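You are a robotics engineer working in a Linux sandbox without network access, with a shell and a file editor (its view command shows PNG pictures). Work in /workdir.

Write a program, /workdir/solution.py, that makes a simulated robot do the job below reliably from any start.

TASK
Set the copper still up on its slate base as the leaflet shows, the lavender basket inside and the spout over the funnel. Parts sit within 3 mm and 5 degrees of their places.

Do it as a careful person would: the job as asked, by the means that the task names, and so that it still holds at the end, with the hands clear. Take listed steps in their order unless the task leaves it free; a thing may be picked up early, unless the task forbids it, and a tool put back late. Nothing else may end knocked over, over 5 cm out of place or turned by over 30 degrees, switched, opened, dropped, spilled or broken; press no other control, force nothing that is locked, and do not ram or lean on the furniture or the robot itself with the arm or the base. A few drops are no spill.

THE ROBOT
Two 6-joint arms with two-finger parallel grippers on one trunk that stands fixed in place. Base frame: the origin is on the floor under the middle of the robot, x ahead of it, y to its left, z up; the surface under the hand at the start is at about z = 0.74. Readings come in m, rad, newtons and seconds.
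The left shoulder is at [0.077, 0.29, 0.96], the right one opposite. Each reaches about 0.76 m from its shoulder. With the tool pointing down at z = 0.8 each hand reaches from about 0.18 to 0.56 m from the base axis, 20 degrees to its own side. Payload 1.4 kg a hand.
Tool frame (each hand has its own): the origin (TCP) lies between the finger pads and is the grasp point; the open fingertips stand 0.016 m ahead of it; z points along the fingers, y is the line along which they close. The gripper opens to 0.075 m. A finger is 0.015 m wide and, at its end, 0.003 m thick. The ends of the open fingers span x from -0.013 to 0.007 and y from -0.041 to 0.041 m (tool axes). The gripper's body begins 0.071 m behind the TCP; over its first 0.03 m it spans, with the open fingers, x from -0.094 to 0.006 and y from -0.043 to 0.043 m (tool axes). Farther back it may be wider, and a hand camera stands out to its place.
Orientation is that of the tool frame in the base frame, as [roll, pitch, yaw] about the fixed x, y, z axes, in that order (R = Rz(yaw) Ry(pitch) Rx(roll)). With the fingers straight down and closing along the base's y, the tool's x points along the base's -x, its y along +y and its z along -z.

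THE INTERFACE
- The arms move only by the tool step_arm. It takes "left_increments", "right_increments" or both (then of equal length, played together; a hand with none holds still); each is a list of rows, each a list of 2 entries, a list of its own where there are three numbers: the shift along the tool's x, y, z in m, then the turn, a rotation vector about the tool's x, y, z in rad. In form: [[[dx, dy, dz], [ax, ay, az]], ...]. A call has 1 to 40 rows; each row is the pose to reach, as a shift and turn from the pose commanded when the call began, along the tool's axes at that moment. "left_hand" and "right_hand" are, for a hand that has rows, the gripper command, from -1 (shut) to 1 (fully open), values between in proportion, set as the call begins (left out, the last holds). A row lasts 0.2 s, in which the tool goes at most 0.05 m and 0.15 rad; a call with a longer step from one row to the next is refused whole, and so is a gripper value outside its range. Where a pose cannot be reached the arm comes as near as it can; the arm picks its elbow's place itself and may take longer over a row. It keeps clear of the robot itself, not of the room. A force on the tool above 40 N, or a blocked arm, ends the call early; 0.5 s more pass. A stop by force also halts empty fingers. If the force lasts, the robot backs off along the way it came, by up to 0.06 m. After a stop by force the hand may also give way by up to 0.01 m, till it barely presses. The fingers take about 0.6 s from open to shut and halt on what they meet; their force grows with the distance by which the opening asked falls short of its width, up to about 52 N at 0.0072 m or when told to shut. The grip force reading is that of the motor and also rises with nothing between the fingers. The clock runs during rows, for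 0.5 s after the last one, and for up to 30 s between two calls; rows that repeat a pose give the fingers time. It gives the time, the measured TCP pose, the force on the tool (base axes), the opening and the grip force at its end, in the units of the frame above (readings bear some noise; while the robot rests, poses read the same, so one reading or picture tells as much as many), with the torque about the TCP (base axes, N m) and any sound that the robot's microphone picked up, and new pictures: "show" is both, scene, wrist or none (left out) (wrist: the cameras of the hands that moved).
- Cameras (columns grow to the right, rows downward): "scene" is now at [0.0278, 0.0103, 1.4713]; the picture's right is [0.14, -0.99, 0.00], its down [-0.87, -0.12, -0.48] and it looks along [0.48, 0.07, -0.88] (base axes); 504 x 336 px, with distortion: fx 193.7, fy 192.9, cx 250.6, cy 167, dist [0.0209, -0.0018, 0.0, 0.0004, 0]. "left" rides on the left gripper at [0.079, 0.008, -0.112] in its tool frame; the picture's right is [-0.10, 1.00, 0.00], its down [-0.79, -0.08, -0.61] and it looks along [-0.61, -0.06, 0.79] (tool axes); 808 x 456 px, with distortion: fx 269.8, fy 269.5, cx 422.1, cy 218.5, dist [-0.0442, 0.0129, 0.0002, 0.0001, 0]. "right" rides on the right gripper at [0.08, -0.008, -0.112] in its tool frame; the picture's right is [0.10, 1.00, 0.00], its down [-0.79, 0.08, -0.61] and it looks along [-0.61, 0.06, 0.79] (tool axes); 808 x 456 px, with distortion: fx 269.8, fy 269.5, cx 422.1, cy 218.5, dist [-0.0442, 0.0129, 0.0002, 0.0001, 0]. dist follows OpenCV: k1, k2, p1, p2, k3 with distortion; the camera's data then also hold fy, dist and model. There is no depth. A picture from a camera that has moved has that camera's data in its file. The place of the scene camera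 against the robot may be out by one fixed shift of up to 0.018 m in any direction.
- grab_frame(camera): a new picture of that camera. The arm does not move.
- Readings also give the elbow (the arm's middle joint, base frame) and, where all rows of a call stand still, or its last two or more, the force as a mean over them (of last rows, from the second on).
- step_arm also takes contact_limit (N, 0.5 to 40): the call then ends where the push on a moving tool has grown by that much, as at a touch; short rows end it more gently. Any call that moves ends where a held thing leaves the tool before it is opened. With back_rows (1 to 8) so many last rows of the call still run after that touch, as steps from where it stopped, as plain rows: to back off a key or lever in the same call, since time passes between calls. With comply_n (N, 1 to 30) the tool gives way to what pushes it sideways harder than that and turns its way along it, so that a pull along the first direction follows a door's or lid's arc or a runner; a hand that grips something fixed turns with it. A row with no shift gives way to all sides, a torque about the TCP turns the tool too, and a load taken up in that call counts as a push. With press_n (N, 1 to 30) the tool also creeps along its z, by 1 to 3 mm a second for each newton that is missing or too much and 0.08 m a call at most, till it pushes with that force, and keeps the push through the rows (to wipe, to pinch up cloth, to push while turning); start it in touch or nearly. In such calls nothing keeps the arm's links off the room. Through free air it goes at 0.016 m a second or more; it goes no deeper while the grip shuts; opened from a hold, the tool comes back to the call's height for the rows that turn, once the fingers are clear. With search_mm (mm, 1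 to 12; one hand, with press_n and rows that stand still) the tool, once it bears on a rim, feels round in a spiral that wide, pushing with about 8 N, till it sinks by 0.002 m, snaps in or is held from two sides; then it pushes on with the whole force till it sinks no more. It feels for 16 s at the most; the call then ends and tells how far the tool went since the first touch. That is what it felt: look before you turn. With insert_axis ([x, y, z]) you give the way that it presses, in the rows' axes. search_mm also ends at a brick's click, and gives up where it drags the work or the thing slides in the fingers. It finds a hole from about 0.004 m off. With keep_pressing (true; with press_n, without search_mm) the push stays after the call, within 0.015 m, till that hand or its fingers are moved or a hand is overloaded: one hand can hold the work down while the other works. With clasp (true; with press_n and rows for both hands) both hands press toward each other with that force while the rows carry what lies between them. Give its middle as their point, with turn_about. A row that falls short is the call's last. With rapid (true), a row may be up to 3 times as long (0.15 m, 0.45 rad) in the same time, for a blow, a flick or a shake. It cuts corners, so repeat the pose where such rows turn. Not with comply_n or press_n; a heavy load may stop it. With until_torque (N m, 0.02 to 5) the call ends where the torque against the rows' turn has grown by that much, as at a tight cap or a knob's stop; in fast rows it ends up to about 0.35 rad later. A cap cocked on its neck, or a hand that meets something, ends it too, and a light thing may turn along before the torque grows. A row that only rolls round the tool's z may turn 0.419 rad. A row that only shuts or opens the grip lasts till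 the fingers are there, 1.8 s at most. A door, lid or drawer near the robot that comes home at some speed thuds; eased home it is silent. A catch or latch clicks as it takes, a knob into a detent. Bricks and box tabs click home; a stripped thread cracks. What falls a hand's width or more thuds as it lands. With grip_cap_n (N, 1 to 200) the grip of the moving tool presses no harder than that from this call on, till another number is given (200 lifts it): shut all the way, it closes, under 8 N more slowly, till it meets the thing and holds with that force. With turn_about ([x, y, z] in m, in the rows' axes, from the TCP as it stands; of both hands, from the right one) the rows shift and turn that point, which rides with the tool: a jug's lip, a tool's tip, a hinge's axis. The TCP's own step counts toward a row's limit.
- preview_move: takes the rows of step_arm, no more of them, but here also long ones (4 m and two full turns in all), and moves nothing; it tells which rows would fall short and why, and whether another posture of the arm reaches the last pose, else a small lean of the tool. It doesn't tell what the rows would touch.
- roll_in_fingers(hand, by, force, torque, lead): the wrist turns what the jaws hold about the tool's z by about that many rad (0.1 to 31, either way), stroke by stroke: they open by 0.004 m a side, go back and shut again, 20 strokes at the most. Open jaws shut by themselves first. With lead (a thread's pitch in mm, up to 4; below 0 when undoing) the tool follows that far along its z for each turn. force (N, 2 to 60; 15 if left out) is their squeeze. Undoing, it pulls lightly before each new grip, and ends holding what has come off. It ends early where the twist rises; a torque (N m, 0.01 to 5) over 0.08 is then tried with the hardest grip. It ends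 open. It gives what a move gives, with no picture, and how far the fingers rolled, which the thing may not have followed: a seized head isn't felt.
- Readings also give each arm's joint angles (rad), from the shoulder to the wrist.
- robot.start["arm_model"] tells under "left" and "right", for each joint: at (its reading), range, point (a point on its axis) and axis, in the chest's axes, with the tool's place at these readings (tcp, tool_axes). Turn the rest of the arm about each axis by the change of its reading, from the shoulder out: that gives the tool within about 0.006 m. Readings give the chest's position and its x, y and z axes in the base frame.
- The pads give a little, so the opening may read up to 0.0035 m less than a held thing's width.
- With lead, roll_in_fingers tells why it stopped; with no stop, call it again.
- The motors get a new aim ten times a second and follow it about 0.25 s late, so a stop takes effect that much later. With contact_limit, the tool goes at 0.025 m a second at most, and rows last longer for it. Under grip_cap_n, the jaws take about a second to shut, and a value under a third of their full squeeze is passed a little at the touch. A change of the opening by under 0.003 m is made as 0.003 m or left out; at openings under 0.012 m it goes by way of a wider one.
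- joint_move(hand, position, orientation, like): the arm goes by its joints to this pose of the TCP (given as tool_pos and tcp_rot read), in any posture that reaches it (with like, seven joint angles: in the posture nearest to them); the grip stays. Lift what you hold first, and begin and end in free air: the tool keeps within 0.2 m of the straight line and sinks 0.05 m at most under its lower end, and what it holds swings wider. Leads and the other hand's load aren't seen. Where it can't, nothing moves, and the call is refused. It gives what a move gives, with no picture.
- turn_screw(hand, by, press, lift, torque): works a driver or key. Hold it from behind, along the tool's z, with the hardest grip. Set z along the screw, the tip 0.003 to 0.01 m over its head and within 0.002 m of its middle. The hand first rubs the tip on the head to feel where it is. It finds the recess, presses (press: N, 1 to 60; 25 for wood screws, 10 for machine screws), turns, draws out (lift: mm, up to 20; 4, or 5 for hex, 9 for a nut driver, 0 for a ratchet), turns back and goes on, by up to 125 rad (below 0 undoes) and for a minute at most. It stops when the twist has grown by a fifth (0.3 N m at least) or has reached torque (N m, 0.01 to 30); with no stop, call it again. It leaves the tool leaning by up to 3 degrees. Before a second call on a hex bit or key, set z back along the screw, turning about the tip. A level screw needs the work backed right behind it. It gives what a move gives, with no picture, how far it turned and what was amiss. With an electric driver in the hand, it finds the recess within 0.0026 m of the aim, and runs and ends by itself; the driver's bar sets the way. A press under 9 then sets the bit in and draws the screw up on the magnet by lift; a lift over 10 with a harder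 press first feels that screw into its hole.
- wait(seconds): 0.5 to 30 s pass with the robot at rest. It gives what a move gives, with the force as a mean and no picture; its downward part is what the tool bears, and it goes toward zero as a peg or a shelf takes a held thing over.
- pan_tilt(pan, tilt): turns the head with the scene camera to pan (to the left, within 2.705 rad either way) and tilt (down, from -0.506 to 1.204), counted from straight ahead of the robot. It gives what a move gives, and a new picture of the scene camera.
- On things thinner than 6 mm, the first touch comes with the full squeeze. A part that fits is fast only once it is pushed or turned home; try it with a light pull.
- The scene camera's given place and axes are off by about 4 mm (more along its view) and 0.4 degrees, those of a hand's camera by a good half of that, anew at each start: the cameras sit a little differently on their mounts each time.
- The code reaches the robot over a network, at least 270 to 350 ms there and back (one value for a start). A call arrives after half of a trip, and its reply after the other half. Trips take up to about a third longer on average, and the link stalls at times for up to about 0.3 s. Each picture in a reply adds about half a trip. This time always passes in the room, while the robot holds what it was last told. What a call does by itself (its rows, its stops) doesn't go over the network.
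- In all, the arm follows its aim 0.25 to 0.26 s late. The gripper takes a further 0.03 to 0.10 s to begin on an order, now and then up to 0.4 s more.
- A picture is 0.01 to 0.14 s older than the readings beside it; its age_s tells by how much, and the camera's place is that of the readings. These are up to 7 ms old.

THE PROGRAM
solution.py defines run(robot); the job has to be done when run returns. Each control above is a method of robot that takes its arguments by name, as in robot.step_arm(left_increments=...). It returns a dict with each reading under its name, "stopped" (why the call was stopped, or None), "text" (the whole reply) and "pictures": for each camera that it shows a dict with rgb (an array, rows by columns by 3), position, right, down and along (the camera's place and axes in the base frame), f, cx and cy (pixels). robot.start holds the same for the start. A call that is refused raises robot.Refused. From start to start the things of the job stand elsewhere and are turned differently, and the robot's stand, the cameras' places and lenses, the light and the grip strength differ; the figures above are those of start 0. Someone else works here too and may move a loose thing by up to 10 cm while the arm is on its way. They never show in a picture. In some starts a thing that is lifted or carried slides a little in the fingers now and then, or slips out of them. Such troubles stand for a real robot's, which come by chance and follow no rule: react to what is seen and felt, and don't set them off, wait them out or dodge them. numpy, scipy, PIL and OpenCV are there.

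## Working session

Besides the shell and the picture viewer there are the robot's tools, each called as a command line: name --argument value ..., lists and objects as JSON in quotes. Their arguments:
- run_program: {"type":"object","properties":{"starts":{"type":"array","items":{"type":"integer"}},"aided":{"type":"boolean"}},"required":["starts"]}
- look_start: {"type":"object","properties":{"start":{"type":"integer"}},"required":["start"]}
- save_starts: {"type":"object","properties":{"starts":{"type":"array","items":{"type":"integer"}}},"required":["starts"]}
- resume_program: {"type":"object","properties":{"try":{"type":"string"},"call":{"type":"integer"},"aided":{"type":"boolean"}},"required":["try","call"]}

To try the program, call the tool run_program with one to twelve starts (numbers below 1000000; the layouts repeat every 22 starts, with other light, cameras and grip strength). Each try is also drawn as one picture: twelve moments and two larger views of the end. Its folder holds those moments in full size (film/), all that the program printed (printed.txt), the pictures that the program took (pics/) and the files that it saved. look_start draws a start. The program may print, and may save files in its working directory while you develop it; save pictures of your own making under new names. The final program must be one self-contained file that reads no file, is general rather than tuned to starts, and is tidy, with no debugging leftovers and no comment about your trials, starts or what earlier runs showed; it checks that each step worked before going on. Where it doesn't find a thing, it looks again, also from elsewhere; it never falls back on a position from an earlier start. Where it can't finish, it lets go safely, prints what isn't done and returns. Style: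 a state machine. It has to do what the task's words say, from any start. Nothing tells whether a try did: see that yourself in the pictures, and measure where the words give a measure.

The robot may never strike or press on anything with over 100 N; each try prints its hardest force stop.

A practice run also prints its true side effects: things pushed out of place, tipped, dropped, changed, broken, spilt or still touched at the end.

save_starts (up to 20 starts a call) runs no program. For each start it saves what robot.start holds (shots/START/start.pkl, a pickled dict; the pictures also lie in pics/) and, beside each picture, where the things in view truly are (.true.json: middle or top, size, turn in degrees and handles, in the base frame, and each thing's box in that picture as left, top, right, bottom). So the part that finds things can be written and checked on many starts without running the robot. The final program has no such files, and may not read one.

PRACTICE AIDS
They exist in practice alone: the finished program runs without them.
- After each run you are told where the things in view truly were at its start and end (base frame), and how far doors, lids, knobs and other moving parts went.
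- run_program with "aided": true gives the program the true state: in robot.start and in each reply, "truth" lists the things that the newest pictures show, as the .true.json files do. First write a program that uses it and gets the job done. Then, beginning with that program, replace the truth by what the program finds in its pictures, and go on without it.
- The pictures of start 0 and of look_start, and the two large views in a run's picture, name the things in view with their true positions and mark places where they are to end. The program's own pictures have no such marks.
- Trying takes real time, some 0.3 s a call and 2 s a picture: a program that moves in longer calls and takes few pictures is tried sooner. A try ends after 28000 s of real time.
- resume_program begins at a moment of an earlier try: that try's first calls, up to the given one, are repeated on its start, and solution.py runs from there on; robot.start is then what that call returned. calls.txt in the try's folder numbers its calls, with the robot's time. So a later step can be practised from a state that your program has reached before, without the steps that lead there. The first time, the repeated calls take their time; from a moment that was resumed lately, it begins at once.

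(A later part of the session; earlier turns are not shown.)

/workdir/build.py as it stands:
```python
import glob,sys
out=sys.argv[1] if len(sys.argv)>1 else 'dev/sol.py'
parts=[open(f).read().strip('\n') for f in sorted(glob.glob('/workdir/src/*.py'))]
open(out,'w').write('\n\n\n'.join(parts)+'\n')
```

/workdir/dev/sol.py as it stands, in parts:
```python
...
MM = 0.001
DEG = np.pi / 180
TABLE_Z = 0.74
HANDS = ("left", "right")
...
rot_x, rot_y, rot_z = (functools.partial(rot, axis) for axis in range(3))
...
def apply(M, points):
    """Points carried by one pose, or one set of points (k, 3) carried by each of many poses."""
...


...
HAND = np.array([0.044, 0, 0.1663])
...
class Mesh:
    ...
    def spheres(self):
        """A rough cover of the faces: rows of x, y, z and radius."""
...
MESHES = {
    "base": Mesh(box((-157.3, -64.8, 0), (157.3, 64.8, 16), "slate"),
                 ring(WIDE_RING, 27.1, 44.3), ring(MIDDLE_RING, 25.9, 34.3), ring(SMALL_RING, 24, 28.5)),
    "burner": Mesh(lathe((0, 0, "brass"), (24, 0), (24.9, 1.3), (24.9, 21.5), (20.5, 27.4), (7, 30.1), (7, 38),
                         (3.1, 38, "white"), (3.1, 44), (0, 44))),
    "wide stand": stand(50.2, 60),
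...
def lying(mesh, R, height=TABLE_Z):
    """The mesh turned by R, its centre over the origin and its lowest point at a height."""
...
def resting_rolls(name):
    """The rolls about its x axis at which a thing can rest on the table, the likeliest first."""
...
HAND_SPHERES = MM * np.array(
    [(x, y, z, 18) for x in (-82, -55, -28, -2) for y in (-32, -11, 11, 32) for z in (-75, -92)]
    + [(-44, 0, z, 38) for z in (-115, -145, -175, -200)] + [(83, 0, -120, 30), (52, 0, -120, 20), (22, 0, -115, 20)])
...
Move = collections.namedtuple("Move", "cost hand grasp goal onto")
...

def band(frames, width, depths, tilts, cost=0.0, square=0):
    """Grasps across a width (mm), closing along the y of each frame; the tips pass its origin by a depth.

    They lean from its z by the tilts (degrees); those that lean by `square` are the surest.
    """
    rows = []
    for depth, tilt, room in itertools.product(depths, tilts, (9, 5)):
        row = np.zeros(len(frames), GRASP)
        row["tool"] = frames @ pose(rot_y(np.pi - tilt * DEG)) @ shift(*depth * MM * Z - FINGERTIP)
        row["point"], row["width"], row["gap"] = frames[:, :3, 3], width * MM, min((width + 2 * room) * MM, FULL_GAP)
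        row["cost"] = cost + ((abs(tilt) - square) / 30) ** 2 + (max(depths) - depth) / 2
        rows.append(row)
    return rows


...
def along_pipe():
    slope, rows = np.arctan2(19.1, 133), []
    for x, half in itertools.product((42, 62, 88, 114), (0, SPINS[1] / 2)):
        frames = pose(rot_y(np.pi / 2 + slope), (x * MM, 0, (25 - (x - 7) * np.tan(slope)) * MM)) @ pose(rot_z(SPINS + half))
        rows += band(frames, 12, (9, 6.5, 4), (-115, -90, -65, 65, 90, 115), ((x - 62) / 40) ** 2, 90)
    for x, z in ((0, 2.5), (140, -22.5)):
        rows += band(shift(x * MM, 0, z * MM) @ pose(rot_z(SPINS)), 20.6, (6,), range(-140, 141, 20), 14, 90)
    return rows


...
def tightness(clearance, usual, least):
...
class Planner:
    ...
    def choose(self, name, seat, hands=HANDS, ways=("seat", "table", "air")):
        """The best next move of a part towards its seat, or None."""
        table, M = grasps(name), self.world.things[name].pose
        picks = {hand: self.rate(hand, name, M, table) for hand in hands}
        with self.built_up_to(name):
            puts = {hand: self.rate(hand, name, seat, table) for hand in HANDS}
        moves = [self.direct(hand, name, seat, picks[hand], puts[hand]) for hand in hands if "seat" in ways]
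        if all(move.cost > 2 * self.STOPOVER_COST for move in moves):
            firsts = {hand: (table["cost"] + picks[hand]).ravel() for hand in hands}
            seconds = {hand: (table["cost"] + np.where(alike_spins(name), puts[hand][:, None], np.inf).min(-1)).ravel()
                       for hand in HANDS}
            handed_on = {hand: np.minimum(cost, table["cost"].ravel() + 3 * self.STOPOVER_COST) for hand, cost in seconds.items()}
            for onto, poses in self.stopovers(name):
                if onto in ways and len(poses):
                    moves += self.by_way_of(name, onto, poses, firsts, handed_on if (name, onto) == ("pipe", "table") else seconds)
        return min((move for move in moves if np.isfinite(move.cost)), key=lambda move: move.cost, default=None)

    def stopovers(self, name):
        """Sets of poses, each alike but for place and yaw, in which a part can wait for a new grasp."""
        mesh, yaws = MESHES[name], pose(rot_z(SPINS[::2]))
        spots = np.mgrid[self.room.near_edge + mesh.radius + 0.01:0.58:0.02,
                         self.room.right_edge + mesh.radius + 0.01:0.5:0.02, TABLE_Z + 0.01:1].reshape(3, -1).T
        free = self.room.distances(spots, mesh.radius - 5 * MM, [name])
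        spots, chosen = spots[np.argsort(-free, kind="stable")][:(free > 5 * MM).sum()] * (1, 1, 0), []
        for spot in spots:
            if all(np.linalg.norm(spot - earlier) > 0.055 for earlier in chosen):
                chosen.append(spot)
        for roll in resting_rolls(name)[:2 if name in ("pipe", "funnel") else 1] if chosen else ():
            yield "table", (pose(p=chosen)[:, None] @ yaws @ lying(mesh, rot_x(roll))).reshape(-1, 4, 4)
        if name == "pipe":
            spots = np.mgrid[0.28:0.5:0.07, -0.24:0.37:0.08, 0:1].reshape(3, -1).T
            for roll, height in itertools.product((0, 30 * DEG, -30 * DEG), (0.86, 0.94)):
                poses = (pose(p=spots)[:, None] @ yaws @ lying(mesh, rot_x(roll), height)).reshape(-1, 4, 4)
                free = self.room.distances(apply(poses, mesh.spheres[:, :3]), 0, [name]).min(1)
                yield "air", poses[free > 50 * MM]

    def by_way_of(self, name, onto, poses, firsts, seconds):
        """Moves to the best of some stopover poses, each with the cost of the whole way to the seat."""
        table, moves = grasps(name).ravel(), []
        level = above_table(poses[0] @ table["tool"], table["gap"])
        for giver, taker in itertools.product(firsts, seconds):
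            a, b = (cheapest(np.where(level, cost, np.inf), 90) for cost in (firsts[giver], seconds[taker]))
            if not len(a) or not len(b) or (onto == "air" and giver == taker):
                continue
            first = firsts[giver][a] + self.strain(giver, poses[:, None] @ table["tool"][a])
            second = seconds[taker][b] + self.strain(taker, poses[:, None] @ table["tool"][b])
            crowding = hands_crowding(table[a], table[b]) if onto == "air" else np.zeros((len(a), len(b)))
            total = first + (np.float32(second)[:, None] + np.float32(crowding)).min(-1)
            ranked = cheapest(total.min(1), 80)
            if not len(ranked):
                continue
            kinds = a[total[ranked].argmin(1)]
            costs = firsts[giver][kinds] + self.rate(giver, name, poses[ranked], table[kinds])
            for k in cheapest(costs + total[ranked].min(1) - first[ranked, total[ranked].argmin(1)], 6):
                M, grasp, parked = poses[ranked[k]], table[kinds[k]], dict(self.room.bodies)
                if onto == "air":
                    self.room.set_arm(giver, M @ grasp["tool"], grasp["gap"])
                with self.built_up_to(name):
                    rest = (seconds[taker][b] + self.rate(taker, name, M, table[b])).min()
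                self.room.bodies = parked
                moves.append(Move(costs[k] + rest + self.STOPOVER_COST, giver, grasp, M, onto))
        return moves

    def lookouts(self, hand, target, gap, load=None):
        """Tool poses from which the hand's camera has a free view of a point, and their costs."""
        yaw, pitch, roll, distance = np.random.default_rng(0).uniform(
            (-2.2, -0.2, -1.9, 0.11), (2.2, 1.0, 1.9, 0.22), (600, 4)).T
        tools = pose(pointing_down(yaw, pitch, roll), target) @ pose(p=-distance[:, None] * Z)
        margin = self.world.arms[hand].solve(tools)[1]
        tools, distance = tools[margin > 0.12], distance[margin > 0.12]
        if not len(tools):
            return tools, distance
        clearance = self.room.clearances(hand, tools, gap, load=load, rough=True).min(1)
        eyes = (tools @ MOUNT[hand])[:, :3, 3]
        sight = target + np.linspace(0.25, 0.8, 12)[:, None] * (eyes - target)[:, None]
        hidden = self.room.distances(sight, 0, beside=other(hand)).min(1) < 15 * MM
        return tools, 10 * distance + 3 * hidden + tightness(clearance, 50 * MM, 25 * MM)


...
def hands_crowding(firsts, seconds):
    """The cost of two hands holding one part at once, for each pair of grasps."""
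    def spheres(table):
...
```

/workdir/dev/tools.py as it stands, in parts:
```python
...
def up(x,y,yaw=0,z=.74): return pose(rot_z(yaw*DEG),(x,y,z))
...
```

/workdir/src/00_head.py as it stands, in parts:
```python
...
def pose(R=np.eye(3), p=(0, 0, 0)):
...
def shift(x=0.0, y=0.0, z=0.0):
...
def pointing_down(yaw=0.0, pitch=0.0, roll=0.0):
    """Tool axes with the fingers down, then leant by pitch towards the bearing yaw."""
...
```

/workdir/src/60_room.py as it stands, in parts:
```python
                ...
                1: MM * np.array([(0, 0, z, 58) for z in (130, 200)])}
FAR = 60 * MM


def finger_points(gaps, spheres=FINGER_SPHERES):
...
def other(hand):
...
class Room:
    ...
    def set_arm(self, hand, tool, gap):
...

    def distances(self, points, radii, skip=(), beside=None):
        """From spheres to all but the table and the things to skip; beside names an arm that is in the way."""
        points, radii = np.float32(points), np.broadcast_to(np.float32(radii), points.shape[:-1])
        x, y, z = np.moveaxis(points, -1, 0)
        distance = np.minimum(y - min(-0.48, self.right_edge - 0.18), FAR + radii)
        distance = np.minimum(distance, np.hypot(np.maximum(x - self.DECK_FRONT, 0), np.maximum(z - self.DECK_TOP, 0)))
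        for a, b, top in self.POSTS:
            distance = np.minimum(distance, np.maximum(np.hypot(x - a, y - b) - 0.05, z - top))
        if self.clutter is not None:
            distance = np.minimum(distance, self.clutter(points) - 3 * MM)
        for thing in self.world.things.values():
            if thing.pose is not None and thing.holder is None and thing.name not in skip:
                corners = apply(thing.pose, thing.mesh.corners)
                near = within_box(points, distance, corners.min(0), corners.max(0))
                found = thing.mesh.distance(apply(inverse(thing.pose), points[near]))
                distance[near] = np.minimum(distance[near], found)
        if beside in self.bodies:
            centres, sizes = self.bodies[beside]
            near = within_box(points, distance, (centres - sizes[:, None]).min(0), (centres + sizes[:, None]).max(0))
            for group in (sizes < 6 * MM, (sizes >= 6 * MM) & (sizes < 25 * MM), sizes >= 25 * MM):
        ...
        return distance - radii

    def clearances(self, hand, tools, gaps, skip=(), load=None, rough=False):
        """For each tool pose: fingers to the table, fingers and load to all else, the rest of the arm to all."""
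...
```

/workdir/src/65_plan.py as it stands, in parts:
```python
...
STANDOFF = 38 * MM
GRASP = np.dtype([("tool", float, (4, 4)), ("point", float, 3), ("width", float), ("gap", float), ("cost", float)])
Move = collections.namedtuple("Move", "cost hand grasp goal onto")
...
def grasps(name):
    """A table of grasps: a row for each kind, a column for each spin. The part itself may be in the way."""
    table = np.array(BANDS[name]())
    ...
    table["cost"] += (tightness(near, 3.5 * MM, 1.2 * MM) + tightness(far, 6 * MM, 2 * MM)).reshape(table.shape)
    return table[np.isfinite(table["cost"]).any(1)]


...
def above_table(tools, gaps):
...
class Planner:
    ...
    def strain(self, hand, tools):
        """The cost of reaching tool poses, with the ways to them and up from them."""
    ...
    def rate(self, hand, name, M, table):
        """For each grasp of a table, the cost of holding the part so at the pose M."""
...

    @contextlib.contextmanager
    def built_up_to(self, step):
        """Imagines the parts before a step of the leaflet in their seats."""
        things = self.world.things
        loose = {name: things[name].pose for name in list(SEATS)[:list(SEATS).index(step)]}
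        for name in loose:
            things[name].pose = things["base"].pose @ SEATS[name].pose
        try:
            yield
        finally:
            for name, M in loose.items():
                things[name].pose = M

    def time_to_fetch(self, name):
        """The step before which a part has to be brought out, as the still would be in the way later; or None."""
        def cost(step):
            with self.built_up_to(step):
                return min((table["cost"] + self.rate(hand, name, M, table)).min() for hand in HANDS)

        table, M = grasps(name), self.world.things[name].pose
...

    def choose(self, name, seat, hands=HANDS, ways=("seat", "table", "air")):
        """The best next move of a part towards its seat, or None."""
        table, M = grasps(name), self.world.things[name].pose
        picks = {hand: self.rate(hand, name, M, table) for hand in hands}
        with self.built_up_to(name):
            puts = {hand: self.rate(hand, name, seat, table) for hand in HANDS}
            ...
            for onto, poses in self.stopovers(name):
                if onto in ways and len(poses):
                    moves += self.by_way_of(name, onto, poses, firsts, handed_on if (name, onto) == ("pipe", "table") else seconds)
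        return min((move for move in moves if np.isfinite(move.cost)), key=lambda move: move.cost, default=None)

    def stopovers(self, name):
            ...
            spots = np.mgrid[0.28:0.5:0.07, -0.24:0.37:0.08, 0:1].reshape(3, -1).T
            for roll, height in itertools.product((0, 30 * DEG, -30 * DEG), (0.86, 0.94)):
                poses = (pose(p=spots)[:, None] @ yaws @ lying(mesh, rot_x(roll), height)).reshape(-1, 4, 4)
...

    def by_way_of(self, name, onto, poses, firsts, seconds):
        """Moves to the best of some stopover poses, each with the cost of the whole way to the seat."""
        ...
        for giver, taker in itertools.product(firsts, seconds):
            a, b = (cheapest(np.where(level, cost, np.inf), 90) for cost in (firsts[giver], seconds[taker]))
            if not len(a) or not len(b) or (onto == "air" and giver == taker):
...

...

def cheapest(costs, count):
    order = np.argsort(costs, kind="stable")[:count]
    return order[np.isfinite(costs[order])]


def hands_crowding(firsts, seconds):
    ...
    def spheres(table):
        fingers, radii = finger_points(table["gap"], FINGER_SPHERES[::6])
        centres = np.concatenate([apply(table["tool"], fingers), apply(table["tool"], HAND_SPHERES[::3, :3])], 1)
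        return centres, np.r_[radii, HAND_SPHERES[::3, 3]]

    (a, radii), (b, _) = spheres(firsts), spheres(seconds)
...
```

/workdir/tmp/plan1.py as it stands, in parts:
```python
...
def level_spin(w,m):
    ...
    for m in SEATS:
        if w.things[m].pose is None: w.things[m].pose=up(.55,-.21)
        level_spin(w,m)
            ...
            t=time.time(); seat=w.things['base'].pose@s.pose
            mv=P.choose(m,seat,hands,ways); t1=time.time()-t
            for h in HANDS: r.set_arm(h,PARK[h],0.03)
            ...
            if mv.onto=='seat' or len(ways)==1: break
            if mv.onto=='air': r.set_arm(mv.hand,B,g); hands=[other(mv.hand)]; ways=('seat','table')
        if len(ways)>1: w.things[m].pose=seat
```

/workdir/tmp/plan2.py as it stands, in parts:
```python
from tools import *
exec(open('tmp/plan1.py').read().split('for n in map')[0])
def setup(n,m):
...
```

```bash
cd /workdir && python - <<'E'
p='src/60_room.py'; s=open(p).read()
s=s.replace('''FAR = 60 * MM
''','''FAR = 60 * MM
PARK = {"left": pose(pointing_down(30 * DEG), (0.23, 0.43, 1.02)), "right": pose(pointing_down(), (0.25, -0.32, 1.03))}
''')
s=s.replace('''    def distances(self, points''','''    @contextlib.contextmanager
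    def arms_parked(self, hands=HANDS):
        actual = dict(self.bodies)
        for hand in hands:
            self.set_arm(hand, PARK[hand], 0.0)
        try:
            yield
        finally:
            self.bodies = actual

    def distances(self, points''')
open(p,'w').write(s)
p='src/65_plan.py'; s=open(p).read()
s=s.replace('''GRASP = np.dtype([("tool", float, (4, 4)), ("point", float, 3), ("width", float), ("gap", float), ("cost", float)])''','''GRASP = np.dtype([("tool", float, (4, 4)), ("point", float, 3), ("width", float), ("gap", float), ("cost", float),
                  ("kind", int)])''')
s=s.replace('''    return table[np.isfinite(table["cost"]).any(1)]''','''    places = np.column_stack([tools[:, :3, :3].reshape(-1, 9), table["point"].reshape(-1, 3)]).round(3) + 0.0
    table["kind"] = np.unique(places, axis=0, return_inverse=True)[1].reshape(table.shape)
    return table[np.isfinite(table["cost"]).any(1)]''')
s=s.replace('''"""A table of grasps: a row for each kind, a column for each spin. The part itself may be in the way."""''','''"""A table of grasps with a column for each spin. Those of one kind differ only in depth and opening."""''')
s=s.replace('''a, b = (cheapest(np.where(level, cost, np.inf), 90) for cost in (firsts[giver], seconds[taker]))''','''a, b = (cheapest(np.where(level, cost, np.inf), 70, table["kind"]) for cost in (firsts[giver], seconds[taker]))''')
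s=s.replace('''def cheapest(costs, count):
    order = np.argsort(costs, kind="stable")[:count]
    return order[np.isfinite(costs[order])]''','''def cheapest(costs, count, kinds=None):
    """The indices of the lowest finite costs, only one of each kind."""
    order = np.argsort(costs, kind="stable")
    if kinds is not None:
        order = order[np.sort(np.unique(kinds[order], return_index=True)[1])]
    return order[np.isfinite(costs[order])][:count]''')
s=s.replace('''            with self.built_up_to(step):
                return min(''','''            with self.built_up_to(step), self.room.arms_parked():
                return min(''')
s=s.replace('''    def choose(self, name, seat, hands=HANDS, ways=("seat", "table", "air")):
        """The best next move of a part towards its seat, or None."""
        table, M = grasps(name), self.world.things[name].pose
        picks = {hand: self.rate(hand, name, M, table) for hand in hands}
        with self.built_up_to(name):''','''    def choose(self, name, seat, ways, giver=None):
        """The best next move of a part onto its seat, the table or into the air; or None."""
        hands = [hand for hand in HANDS if hand != giver]
        table, M = grasps(name), self.world.things[name].pose
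        with self.room.arms_parked(hands):
            picks = {hand: self.rate(hand, name, M, table) for hand in hands}
        with self.built_up_to(name), self.room.arms_parked():''')
s=s.replace('''                if onto in ways and len(poses):
                    moves += self.by_way_of(name, onto, poses, firsts, handed_on if (name, onto) == ("pipe", "table") else seconds)''','''                if onto in ways and len(poses):
                    rest = handed_on if (name, onto) == ("pipe", "table") else seconds
                    with self.room.arms_parked():
                        moves += self.by_way_of(name, onto, poses, firsts, rest)''')
s=s.replace('itertools.product((0, 30 * DEG, -30 * DEG), (0.86, 0.94))','itertools.product(np.array([0, 30, -30, 60, -60]) * DEG, (0.85, 0.94))')
open(p,'w').write(s)
p='tmp/plan1.py'; s=open(p).read()
s=s.replace(s.split('\n')[1]+'\n','').replace("hands=HANDS","giver=None").replace("P.choose(m,seat,hands,ways)","P.choose(m,seat,ways,giver)").replace("hands=[other(mv.hand)]","giver=mv.hand").replace("up(.55,-.21)","up(.545,-.215,36)@shift(-.017)")
open(p,'w').write(s)
E
python build.py; ./py tmp/plan1.py 6 8 11 | grep -v ^pot > tmp/f1.txt & ./py tmp/plan1.py 13 15 19 21 > tmp/f2.txt; wait; cat tmp/f1.txt tmp/f2.txt
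cat > tmp/plan4.py <<'E'
from tools import *
exec(open('tmp/plan2.py').read().split("if __name__")[0])
for n,m,st in [(21,'pipe','burner'),(6,'pipe','pipe'),(13,'pipe','pipe')]:
    w,r,P,seat=setup(n,st); level_spin(w,m); T=grasps(m); M=w.things[m].pose; print('==',n,m,M[:3,3],M[:3,0])
    for h in HANDS:
        a=P.rate(h,m,M,T); ok=above_table(M@T['tool'],T['gap'])&np.isfinite(T['cost']); sr=P.strain(h,M@T['tool']); st=np.isfinite(sr)
        print(h,'level',ok.sum(),'reach',(ok&st).sum(),'pick',np.isfinite(a).sum(),'%.1f'%(a+T['cost']).min())
        if (ok&st).any():
            G=T[ok&st]; c=r.clearances(h,M@G['tool'],G['gap'],[m])
            for k in np.argsort(-c[:,1:].min(1))[:4]: print('  ',G['point'][k]*1e3,(M@G['tool'][k])[:3,2],c[k]*1e3,'%.1f %.1f %.1f'%(sr[ok&st][k],G['cost'][k],a[ok&st][k]))
E
./py tmp/plan4.py
```

```text
== 6 [ 0.27 -0.5 ] {} 5s
pipe  r air   32.7 g6.4 gap10 lean 29/90 c14 c-1 2s [0.49 0.08 0.97]
pipe  l seat   5.6 g0.2 gap18 lean 90/60 c26 c13 1s 
== 8 [ 0.21 -0.45] {} 2s
pipe  r table 40.6 g3.6 gap18 lean 25/25 c13 c17 2s [0.31 0.17 0.75]
pipe  l air   11.7 g1.8 gap18 lean 1/30 c28 c29 3s [0.21 0.16 0.96]
pipe  r seat   2.1 g0.4 gap18 lean 83/24 c26 c13 1s 
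== 11 [ 0.19 -0.27] {} 2s
pipe  r air   13.7 g3.2 gap10 lean 22/52 c13 c7 4s [0.22 0.03 0.87]
pipe  l seat   1.7 g0.6 gap18 lean 23/38 c26 c13 1s 
== 13 [ 0.26 -0.36] {} 4s
pipe  r air   27.3 g15.5 gap10 lean 30/26 c18 c17 2s [ 0.25 -0.06  0.96]
pipe  l seat   2.3 g0.9 gap18 lean 30/61 c22 c13 1s 
therm r table 14.2 g1.0 gap18 lean 25/25 c13 c15 0s [ 0.3  -0.23  0.75]
therm r seat   2.3 g0.3 gap18 lean 25/70 c27 c13 0s 
== 15 [ 0.16 -0.36] {} 2s
pipe  r seat   4.9 g2.2 gap10 lean 1/60 c23 c7 1s 
therm r table 13.5 g1.2 gap18 lean 5/5 c15 c14 1s [ 0.3  -0.23  0.75]
therm r seat   2.3 g0.3 gap18 lean 25/70 c27 c13 0s 
== 19 [ 0.26 -0.41] {} 2s
pipe  r air   15.0 g3.4 gap10 lean 22/52 c16 c13 2s [ 0.35 -0.16  0.96]
pipe  l seat   2.6 g1.1 gap18 lean 89/33 c19 c13 1s 
== 21 [ 0.31 -0.37] {'pipe': 'wide stand'} 2s
pipe NO PLAN
pipe NO PLAN
== 21 pipe [ 0.65 -0.04  0.75] [-0.01  1.    0.  ]
left level 639 reach 6 pick 1 11.5
   [88.    0.   13.37] [ 0.5  -0.35 -0.79] [-1.9  40.88 32.43] 0.5 4.1 inf
   [114.     0.     9.63] [ 0.5  -0.35 -0.79] [-1.83 36.74 25.38] 0.0 5.4 inf
   [140.    0.  -22.5] [ 0.49 -0.22 -0.85] [-2.12 28.48 24.47] 0.0 15.5 inf
   [88.    0.   13.37] [ 0.39 -0.37 -0.84] [ 0.9  39.37 15.95] 3.7 5.3 6.2
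right level 639 reach 2 pick 0 inf
   [0.  0.  2.5] [ 0.75  0.01 -0.66] [  0.58  41.04 -22.72] 0.0 17.0 inf
   [0.  0.  2.5] [ 0.75  0.01 -0.66] [  0.58  41.21 -22.72] 0.0 17.3 inf
== 6 pipe [ 0.64 -0.24  0.75] [0.15 0.99 0.  ]
left level 639 reach 0 pick 0 inf
right level 639 reach 42 pick 1 20.0
   [114.     0.     9.63] [ 0.48 -0.   -0.87] [ 0.55  1.58 17.03] 4.3 6.4 13.7
   [114.     0.     9.63] [ 0.48 -0.   -0.87] [ 0.56  1.26 12.  ] 0.0 4.7 inf
   [88.    0.   13.37] [ 0.48 -0.   -0.87] [ 0.49  0.83 10.57] 0.2 3.4 inf
   [88.    0.   13.37] [ 0.44 -0.42 -0.79] [-1.9   0.62 15.33] 2.8 4.1 inf
== 13 pipe [ 0.56 -0.23  0.75] [0.17 0.98 0.07]
left level 2628 reach 434 pick 0 inf
   [62.   0.  17.1] [ 0.39 -0.56 -0.73] [ 9.48 -1.01  2.09] 0.9 1.2 inf
   [42.    0.   19.97] [ 0.48 -0.59 -0.65] [10.82 -1.01  5.99] 0.0 2.7 inf
   [42.    0.   19.97] [ 0.48 -0.59 -0.65] [12.44 -1.02  6.1 ] 0.0 3.9 inf
   [62.   0.  17.1] [ 0.39 -0.56 -0.73] [ 8.93 -1.13  1.96] 0.5 2.1 inf
right level 2628 reach 706 pick 64 3.0
   [114.     0.     9.63] [ 0.22  0.37 -0.9 ] [17.85 16.19 20.45] 0.0 5.4 1.0
   [114.     0.     9.63] [ 0.44  0.3  -0.85] [15.05 21.38 16.19] 0.0 5.4 0.6
   [114.     0.     9.63] [ 0.44  0.3  -0.85] [13.6  19.38 16.19] 0.0 5.1 0.7
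   [114.     0.     9.63] [ 0.22  0.37 -0.9 ] [15.6  15.6  20.96] 0.0 4.1 1.0
```

```bash
cd /workdir && python - <<'E'
p='src/65_plan.py'; s=open(p).read()
a=s.index('    def stopovers'); b=s.index('    def by_way_of')
s=s[:a]+'''    def stopovers(self, name):
        """Sets of poses, each alike but for place and yaw, in which a part can wait for a new grasp; with costs."""
        mesh, random = MESHES[name], np.random.default_rng(0)
        rests = [("table", roll, TABLE_Z) for roll in resting_rolls(name)[:2 if name in ("pipe", "funnel") else 1]]
        if name == "pipe":
            rests += itertools.product(["air"], np.array([0, 30, -30, 60, -60]) * DEG, (0.85, 0.94))
        for onto, roll, height in rests:
            x, y, yaw = random.uniform((0.2, -0.4, 0), (0.58, 0.5, 2 * np.pi), (3000 if onto == "table" else 600, 3)).T
            poses = pose(rot_z(yaw), np.column_stack([x, y, 0 * x])) @ lying(mesh, rot_x(roll), height)
            points = apply(poses, mesh.spheres[::3, :3])
            free = self.room.distances(points, 0, [name]).min(1)
            if onto == "table":
                free = np.minimum(free, (points[..., :2] - (self.room.near_edge, self.room.right_edge)).min((1, 2)))
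            cost = tightness(free, 35 * MM, 15 * MM)
            chosen = cheapest(cost, 400)
            yield onto, poses[chosen], cost[chosen]

'''+s[b:]
s=s.replace("for onto, poses in self.stopovers(name):","for onto, poses, costs in self.stopovers(name):").replace("self.by_way_of(name, onto, poses, firsts, rest)","self.by_way_of(name, onto, poses, costs, firsts, rest)")
a=s.index('    def by_way_of'); b=s.index('    def lookouts')
s=s[:a]+'''    def by_way_of(self, name, onto, poses, costs, firsts, seconds):
        """Moves to the best of some stopover poses, each with the cost of the whole way to the seat."""
        table, moves = grasps(name).ravel(), []
        level = above_table(poses[0] @ table["tool"], table["gap"])
        for giver, taker in itertools.product(firsts, seconds):
            a, b = (cheapest(np.where(level, cost, np.inf), 70, table["kind"]) for cost in (firsts[giver], seconds[taker]))
            if not len(a) or not len(b) or (onto == "air" and giver == taker):
                continue
            first = costs[:, None] + firsts[giver][a] + self.strain(giver, poses[:, None] @ table["tool"][a])
            second = seconds[taker][b] + self.strain(taker, poses[:, None] @ table["tool"][b])
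            crowding = hands_crowding(table[a], table[b]) if onto == "air" else np.zeros((len(a), len(b)))
            second = (np.float32(second)[:, None] + np.float32(crowding)).min(-1)
            k, i = np.unravel_index(cheapest((first + second).ravel(), 120), first.shape)
            if not len(k):
                continue
            first = costs[k] + firsts[giver][a[i]] + self.rate(giver, name, poses[k], table[a[i]])
            for n in cheapest(first + second[k, i], 5, k):
                M, grasp, parked = poses[k[n]], table[a[i[n]]], dict(self.room.bodies)
                if onto == "air":
                    self.room.set_arm(giver, M @ grasp["tool"], grasp["gap"])
                with self.built_up_to(name):
                    rest = (seconds[taker][b] + self.rate(taker, name, M, table[b])).min()
                self.room.bodies = parked
                moves.append(Move(first[n] + rest + self.STOPOVER_COST, giver, grasp, M, onto))
        return moves

'''+s[b:]
s=s.replace('''def band(frames, width, depths, tilts, cost=0.0, square=0):''','''def band(frames, width, depths, tilts, cost=0.0, square=0, rooms=(9, 5)):''').replace("itertools.product(depths, tilts, (9, 5))","itertools.product(depths, tilts, rooms)")
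s=s.replace("(-115, -90, -65, 65, 90, 115), ((x - 62) / 40) ** 2, 90)","(-115, -90, -65, 65, 90, 115), ((x - 62) / 40) ** 2, 90, (9, 5, 3))")
open(p,'w').write(s)
E
python build.py; cat > tmp/plan5.py <<'E'
from tools import *
import sol
exec(open('tmp/plan2.py').read().split("if __name__")[0])
w,r,P,seat=setup(13,'pipe')
old=P.by_way_of
def spy(name,onto,poses,costs,f,s):
    mv=old(name,onto,poses,costs,f,s); print(onto,poses[0][2,:3],len(poses),[('%.0f'%m.cost,int(m.grasp['point'][0]*1e3)) for m in mv]); return mv
P.by_way_of=spy
m=P.choose('pipe',seat,('seat','table','air')); print(m.cost)
T=grasps('pipe'); M=w.things['pipe'].pose; a=P.rate('right','pipe',M,T)+T['cost']; G=T.ravel(); k=cheapest(a.ravel(),12,G['kind'])
for i in k: print(G['point'][i]*1e3,G['tool'][i][:3,2],G['tool'][i][:3,0],'%.1f'%a.ravel()[i])
E
./py tmp/plan5.py
```

```text
table [ 0.    1.   -0.02] 400 []
table [ 0.   -1.   -0.02] 400 []
air [0. 0. 1.] 400 [('inf', 88), ('inf', 88), ('inf', 88), ('inf', 88), ('inf', 88)]
air [0. 0. 1.] 400 [('inf', 88), ('inf', 88), ('inf', 88), ('inf', 88), ('inf', 88)]
air [0.   0.5  0.87] 400 [('inf', 88), ('inf', 88), ('inf', 88), ('inf', 0), ('inf', 0)]
air [0.   0.5  0.87] 400 [('inf', 88), ('inf', 88), ('inf', 88), ('inf', 0), ('inf', 0)]
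air [ 0.   -0.5   0.87] 400 [('inf', 88), ('inf', 88), ('inf', 88), ('inf', 88), ('inf', 88)]
air [ 0.   -0.5   0.87] 400 [('inf', 88)]
air [0.   0.87 0.5 ] 400 []
air [0.   0.87 0.5 ] 400 []
air [ 0.   -0.87  0.5 ] 400 [('inf', 88), ('inf', 88), ('inf', 88), ('inf', 88), ('inf', 88)]
air [ 0.   -0.87  0.5 ] 400 [('inf', 88), ('28', 0), ('28', 0), ('28', 0), ('28', 0)]
27.653187385117665
[114.     0.     9.63] [ 0.35  0.78 -0.51] [-0.93  0.37 -0.08] 3.0
[88.    0.   13.37] [-0.1   0.71 -0.7 ] [-0.99  0.    0.14] 3.1
[88.    0.   13.37] [-0.11  0.61 -0.79] [-0.99  0.    0.14] 3.4
[114.     0.     9.63] [ 0.32  0.55 -0.77] [-0.94  0.26 -0.2 ] 3.4
[114.     0.     9.63] [ 0.34  0.72 -0.61] [-0.93  0.34 -0.13] 3.5
[114.     0.     9.63] [ 0.33  0.64 -0.69] [-0.94  0.3  -0.17] 3.6
[88.    0.   13.37] [ 0.32  0.55 -0.77] [-0.94  0.26 -0.2 ] 4.0
[114.     0.     9.63] [ 0.31  0.45 -0.84] [-0.95  0.21 -0.23] 4.5
[88.    0.   13.37] [ 0.31  0.45 -0.84] [-0.95  0.21 -0.23] 4.9
[88.    0.   13.37] [ 0.33  0.64 -0.69] [-0.94  0.3  -0.17] 5.5
[42.    0.   19.97] [-0.09  0.79 -0.6 ] [-0.99  0.    0.14] 8.9
[88.    0.   13.37] [ 0.34  0.72 -0.61] [-0.93  0.34 -0.13] 9.4
```

```bash
cd /workdir && python - <<'E'
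p='src/65_plan.py'; s=open(p).read()
s=s.replace('''        centres = np.concatenate([apply(table["tool"], fingers), apply(table["tool"], HAND_SPHERES[::3, :3])], 1)
        return centres, np.r_[radii, HAND_SPHERES[::3, 3]]
''','''        solid = np.vstack([HAND_SPHERES[:32:2], HAND_SPHERES[32:], (*-HAND, 50 * MM)])
        return np.concatenate([apply(table["tool"], fingers), apply(table["tool"], solid[:, :3])], 1), np.r_[radii, solid[:, 3]]
''')
s=s.replace('''            rests += itertools.product(["air"]''','''            rests += [("table", 72 * DEG, TABLE_Z), ("table", -72 * DEG, TABLE_Z)]
            rests += itertools.product(["air"]''')
open(p,'w').write(s)
E
python build.py; ./py tmp/plan1.py 4 6 8 11 | grep -v ^pot > tmp/f1.txt & ./py tmp/plan1.py 13 15 19 21 > tmp/f2.txt; wait; cat tmp/f1.txt tmp/f2.txt
```

```text
== 4 [ 0.26 -0.32] {} 4s
funne r seat  11.2 g6.9 gap10 lean 29/70 c20 c13 0s 
== 6 [ 0.27 -0.5 ] {} 3s
pipe  r air   32.9 g6.4 gap10 lean 29/90 c14 c-1 3s [0.5  0.16 0.97]
pipe  l seat   4.7 g0.2 gap18 lean 90/60 c26 c13 2s 
== 8 [ 0.21 -0.45] {} 1s
pipe  r air   17.9 g4.1 gap10 lean 25/87 c16 c18 3s [0.29 0.12 0.98]
pipe  l seat   3.0 g0.4 gap18 lean 75/75 c26 c13 2s 
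== 11 [ 0.19 -0.27] {} 2s
pipe  r air   14.6 g3.2 gap10 lean 22/52 c13 c7 5s [ 0.24 -0.04  0.96]
pipe  l seat   1.8 g0.6 gap18 lean 45/17 c26 c13 2s 
== 13 [ 0.26 -0.36] {} 4s
pipe  r table 13.1 g2.6 gap18 lean 25/25 c13 c18 4s [ 0.36 -0.31  0.76]
pipe  r seat   2.7 g0.2 gap18 lean 18/90 c22 c13 2s 
thermometer NO PLAN
== 15 [ 0.16 -0.36] {} 3s
pipe  r seat   4.9 g2.2 gap10 lean 1/60 c23 c7 1s 
therm l table 14.1 g1.2 gap18 lean 5/5 c15 c14 1s [0.25 0.27 0.75]
therm l seat   2.5 g0.3 gap18 lean 25/70 c25 c13 0s 
== 19 [ 0.26 -0.41] {} 1s
pipe  r air   15.6 g3.4 gap10 lean 22/82 c16 c17 3s [ 0.32 -0.05  0.97]
pipe  l seat   2.4 g0.4 gap18 lean 83/53 c25 c13 2s 
== 21 [ 0.31 -0.37] {'pipe': 'wide stand'} 2s
pipe  l table 48.8 g4.9 gap6 lean 32/48 c18 c8 2s [0.4  0.29 0.76]
pipe  l air   10.0 g0.4 gap18 lean 5/68 c26 c24 6s [0.23 0.06 0.98]
pipe  r seat   1.8 g0.6 gap18 lean 75/75 c26 c13 2s 
```

```bash
cd /workdir && sed -i "s/w,r,P,seat=setup(13,'pipe')/w,r,P,seat=setup(13,'thermometer')/; s/'pipe',seat/'thermometer',seat/; s/print(m.cost)/print(m and m.cost)/; s/grasps('pipe')/grasps('thermometer')/; s/w.things\['pipe'\]/w.things['thermometer']/; s/P.rate('right','pipe'/P.rate('right','thermometer'/" tmp/plan5.py && ./py tmp/plan5.py
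```

```text
table [ 0.    1.   -0.09] 400 [('inf', 0)]
None
[ 0.  0. 45.] [-0.   -0.94 -0.34] [-0.   -0.34  0.94] 2.9
```

```bash
cd /workdir && python - <<'E'
p='src/65_plan.py'; s=open(p).read()
s=s.replace("chosen = cheapest(cost, 400)","chosen = cheapest(cost + random.uniform(0, 6, len(cost)), 400)")
s=s.replace('''                return min((table["cost"] + self.rate(hand, name, M, table)).min() for hand in HANDS)
''','''                costs = np.min([table["cost"] + self.rate(hand, name, M, table) for hand in HANDS], 0).ravel()
            return np.r_[np.minimum(costs[cheapest(costs, 3, table["kind"].ravel())], 40), 20, 20, 20][:3].mean() + 20 * np.isinf(costs).all()
''')
s=s.replace('''        def cost(step):
''','''        def cost(step):
            """The mean of the three best grasps at a step; a missing one counts as a poor one."""
''')
open(p,'w').write(s)
E
python build.py; ./py tmp/plan1.py 0 2 4 6 8 11 | grep -v ^pot > tmp/f1.txt & ./py tmp/plan1.py 13 15 17 19 21 31 > tmp/f2.txt; wait; cat tmp/f1.txt tmp/f2.txt | grep -v "seat   [0-4]"
```

```text
== 0 [ 0.27 -0.32] {} 5s
therm r table 13.4 g1.4 gap18 lean 15/15 c31 c26 0s [ 0.43 -0.2   0.75]
== 2 [ 0.27 -0.25] {} 2s
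== 4 [ 0.26 -0.32] {} 2s
funne r seat  11.2 g6.9 gap10 lean 29/70 c20 c13 0s 
== 6 [ 0.27 -0.5 ] {} 2s
pipe  r air   30.6 g6.4 gap10 lean 29/90 c14 c-1 3s [0.46 0.04 0.97]
== 8 [ 0.21 -0.45] {} 2s
pipe  r air   18.7 g4.7 gap6 lean 30/101 c18 c15 4s [0.34 0.38 0.88]
== 11 [ 0.19 -0.27] {} 3s
pipe  r air   13.9 g3.2 gap10 lean 22/52 c13 c7 6s [0.17 0.09 0.96]
== 13 [ 0.26 -0.36] {} 5s
pipe  r table 12.7 g2.6 gap18 lean 25/25 c13 c18 4s [ 0.32 -0.31  0.76]
therm r table 14.9 g1.0 gap18 lean 25/25 c13 c16 0s [ 0.33 -0.31  0.75]
== 15 [ 0.16 -0.36] {} 2s
therm l table 14.0 g1.2 gap18 lean 5/5 c15 c14 1s [0.37 0.3  0.75]
== 17 [ 0.2 -0.4] {} 2s
== 19 [ 0.26 -0.41] {} 1s
pipe  r air   16.6 g3.4 gap10 lean 22/82 c16 c15 3s [0.38 0.03 0.97]
== 21 [ 0.31 -0.37] {'pipe': 'wide stand'} 2s
pipe  l table 46.5 g4.9 gap6 lean 32/48 c18 c16 2s [0.36 0.24 0.76]
pipe  l air   10.0 g0.4 gap18 lean 12/90 c26 c23 6s [ 0.29 -0.14  0.97]
== 31 [ 0.26 -0.41] {} 2s
pot   r table 13.1 g2.9 gap18 lean 50/50 c14 c15 0s [ 0.35 -0.34  0.74]
```

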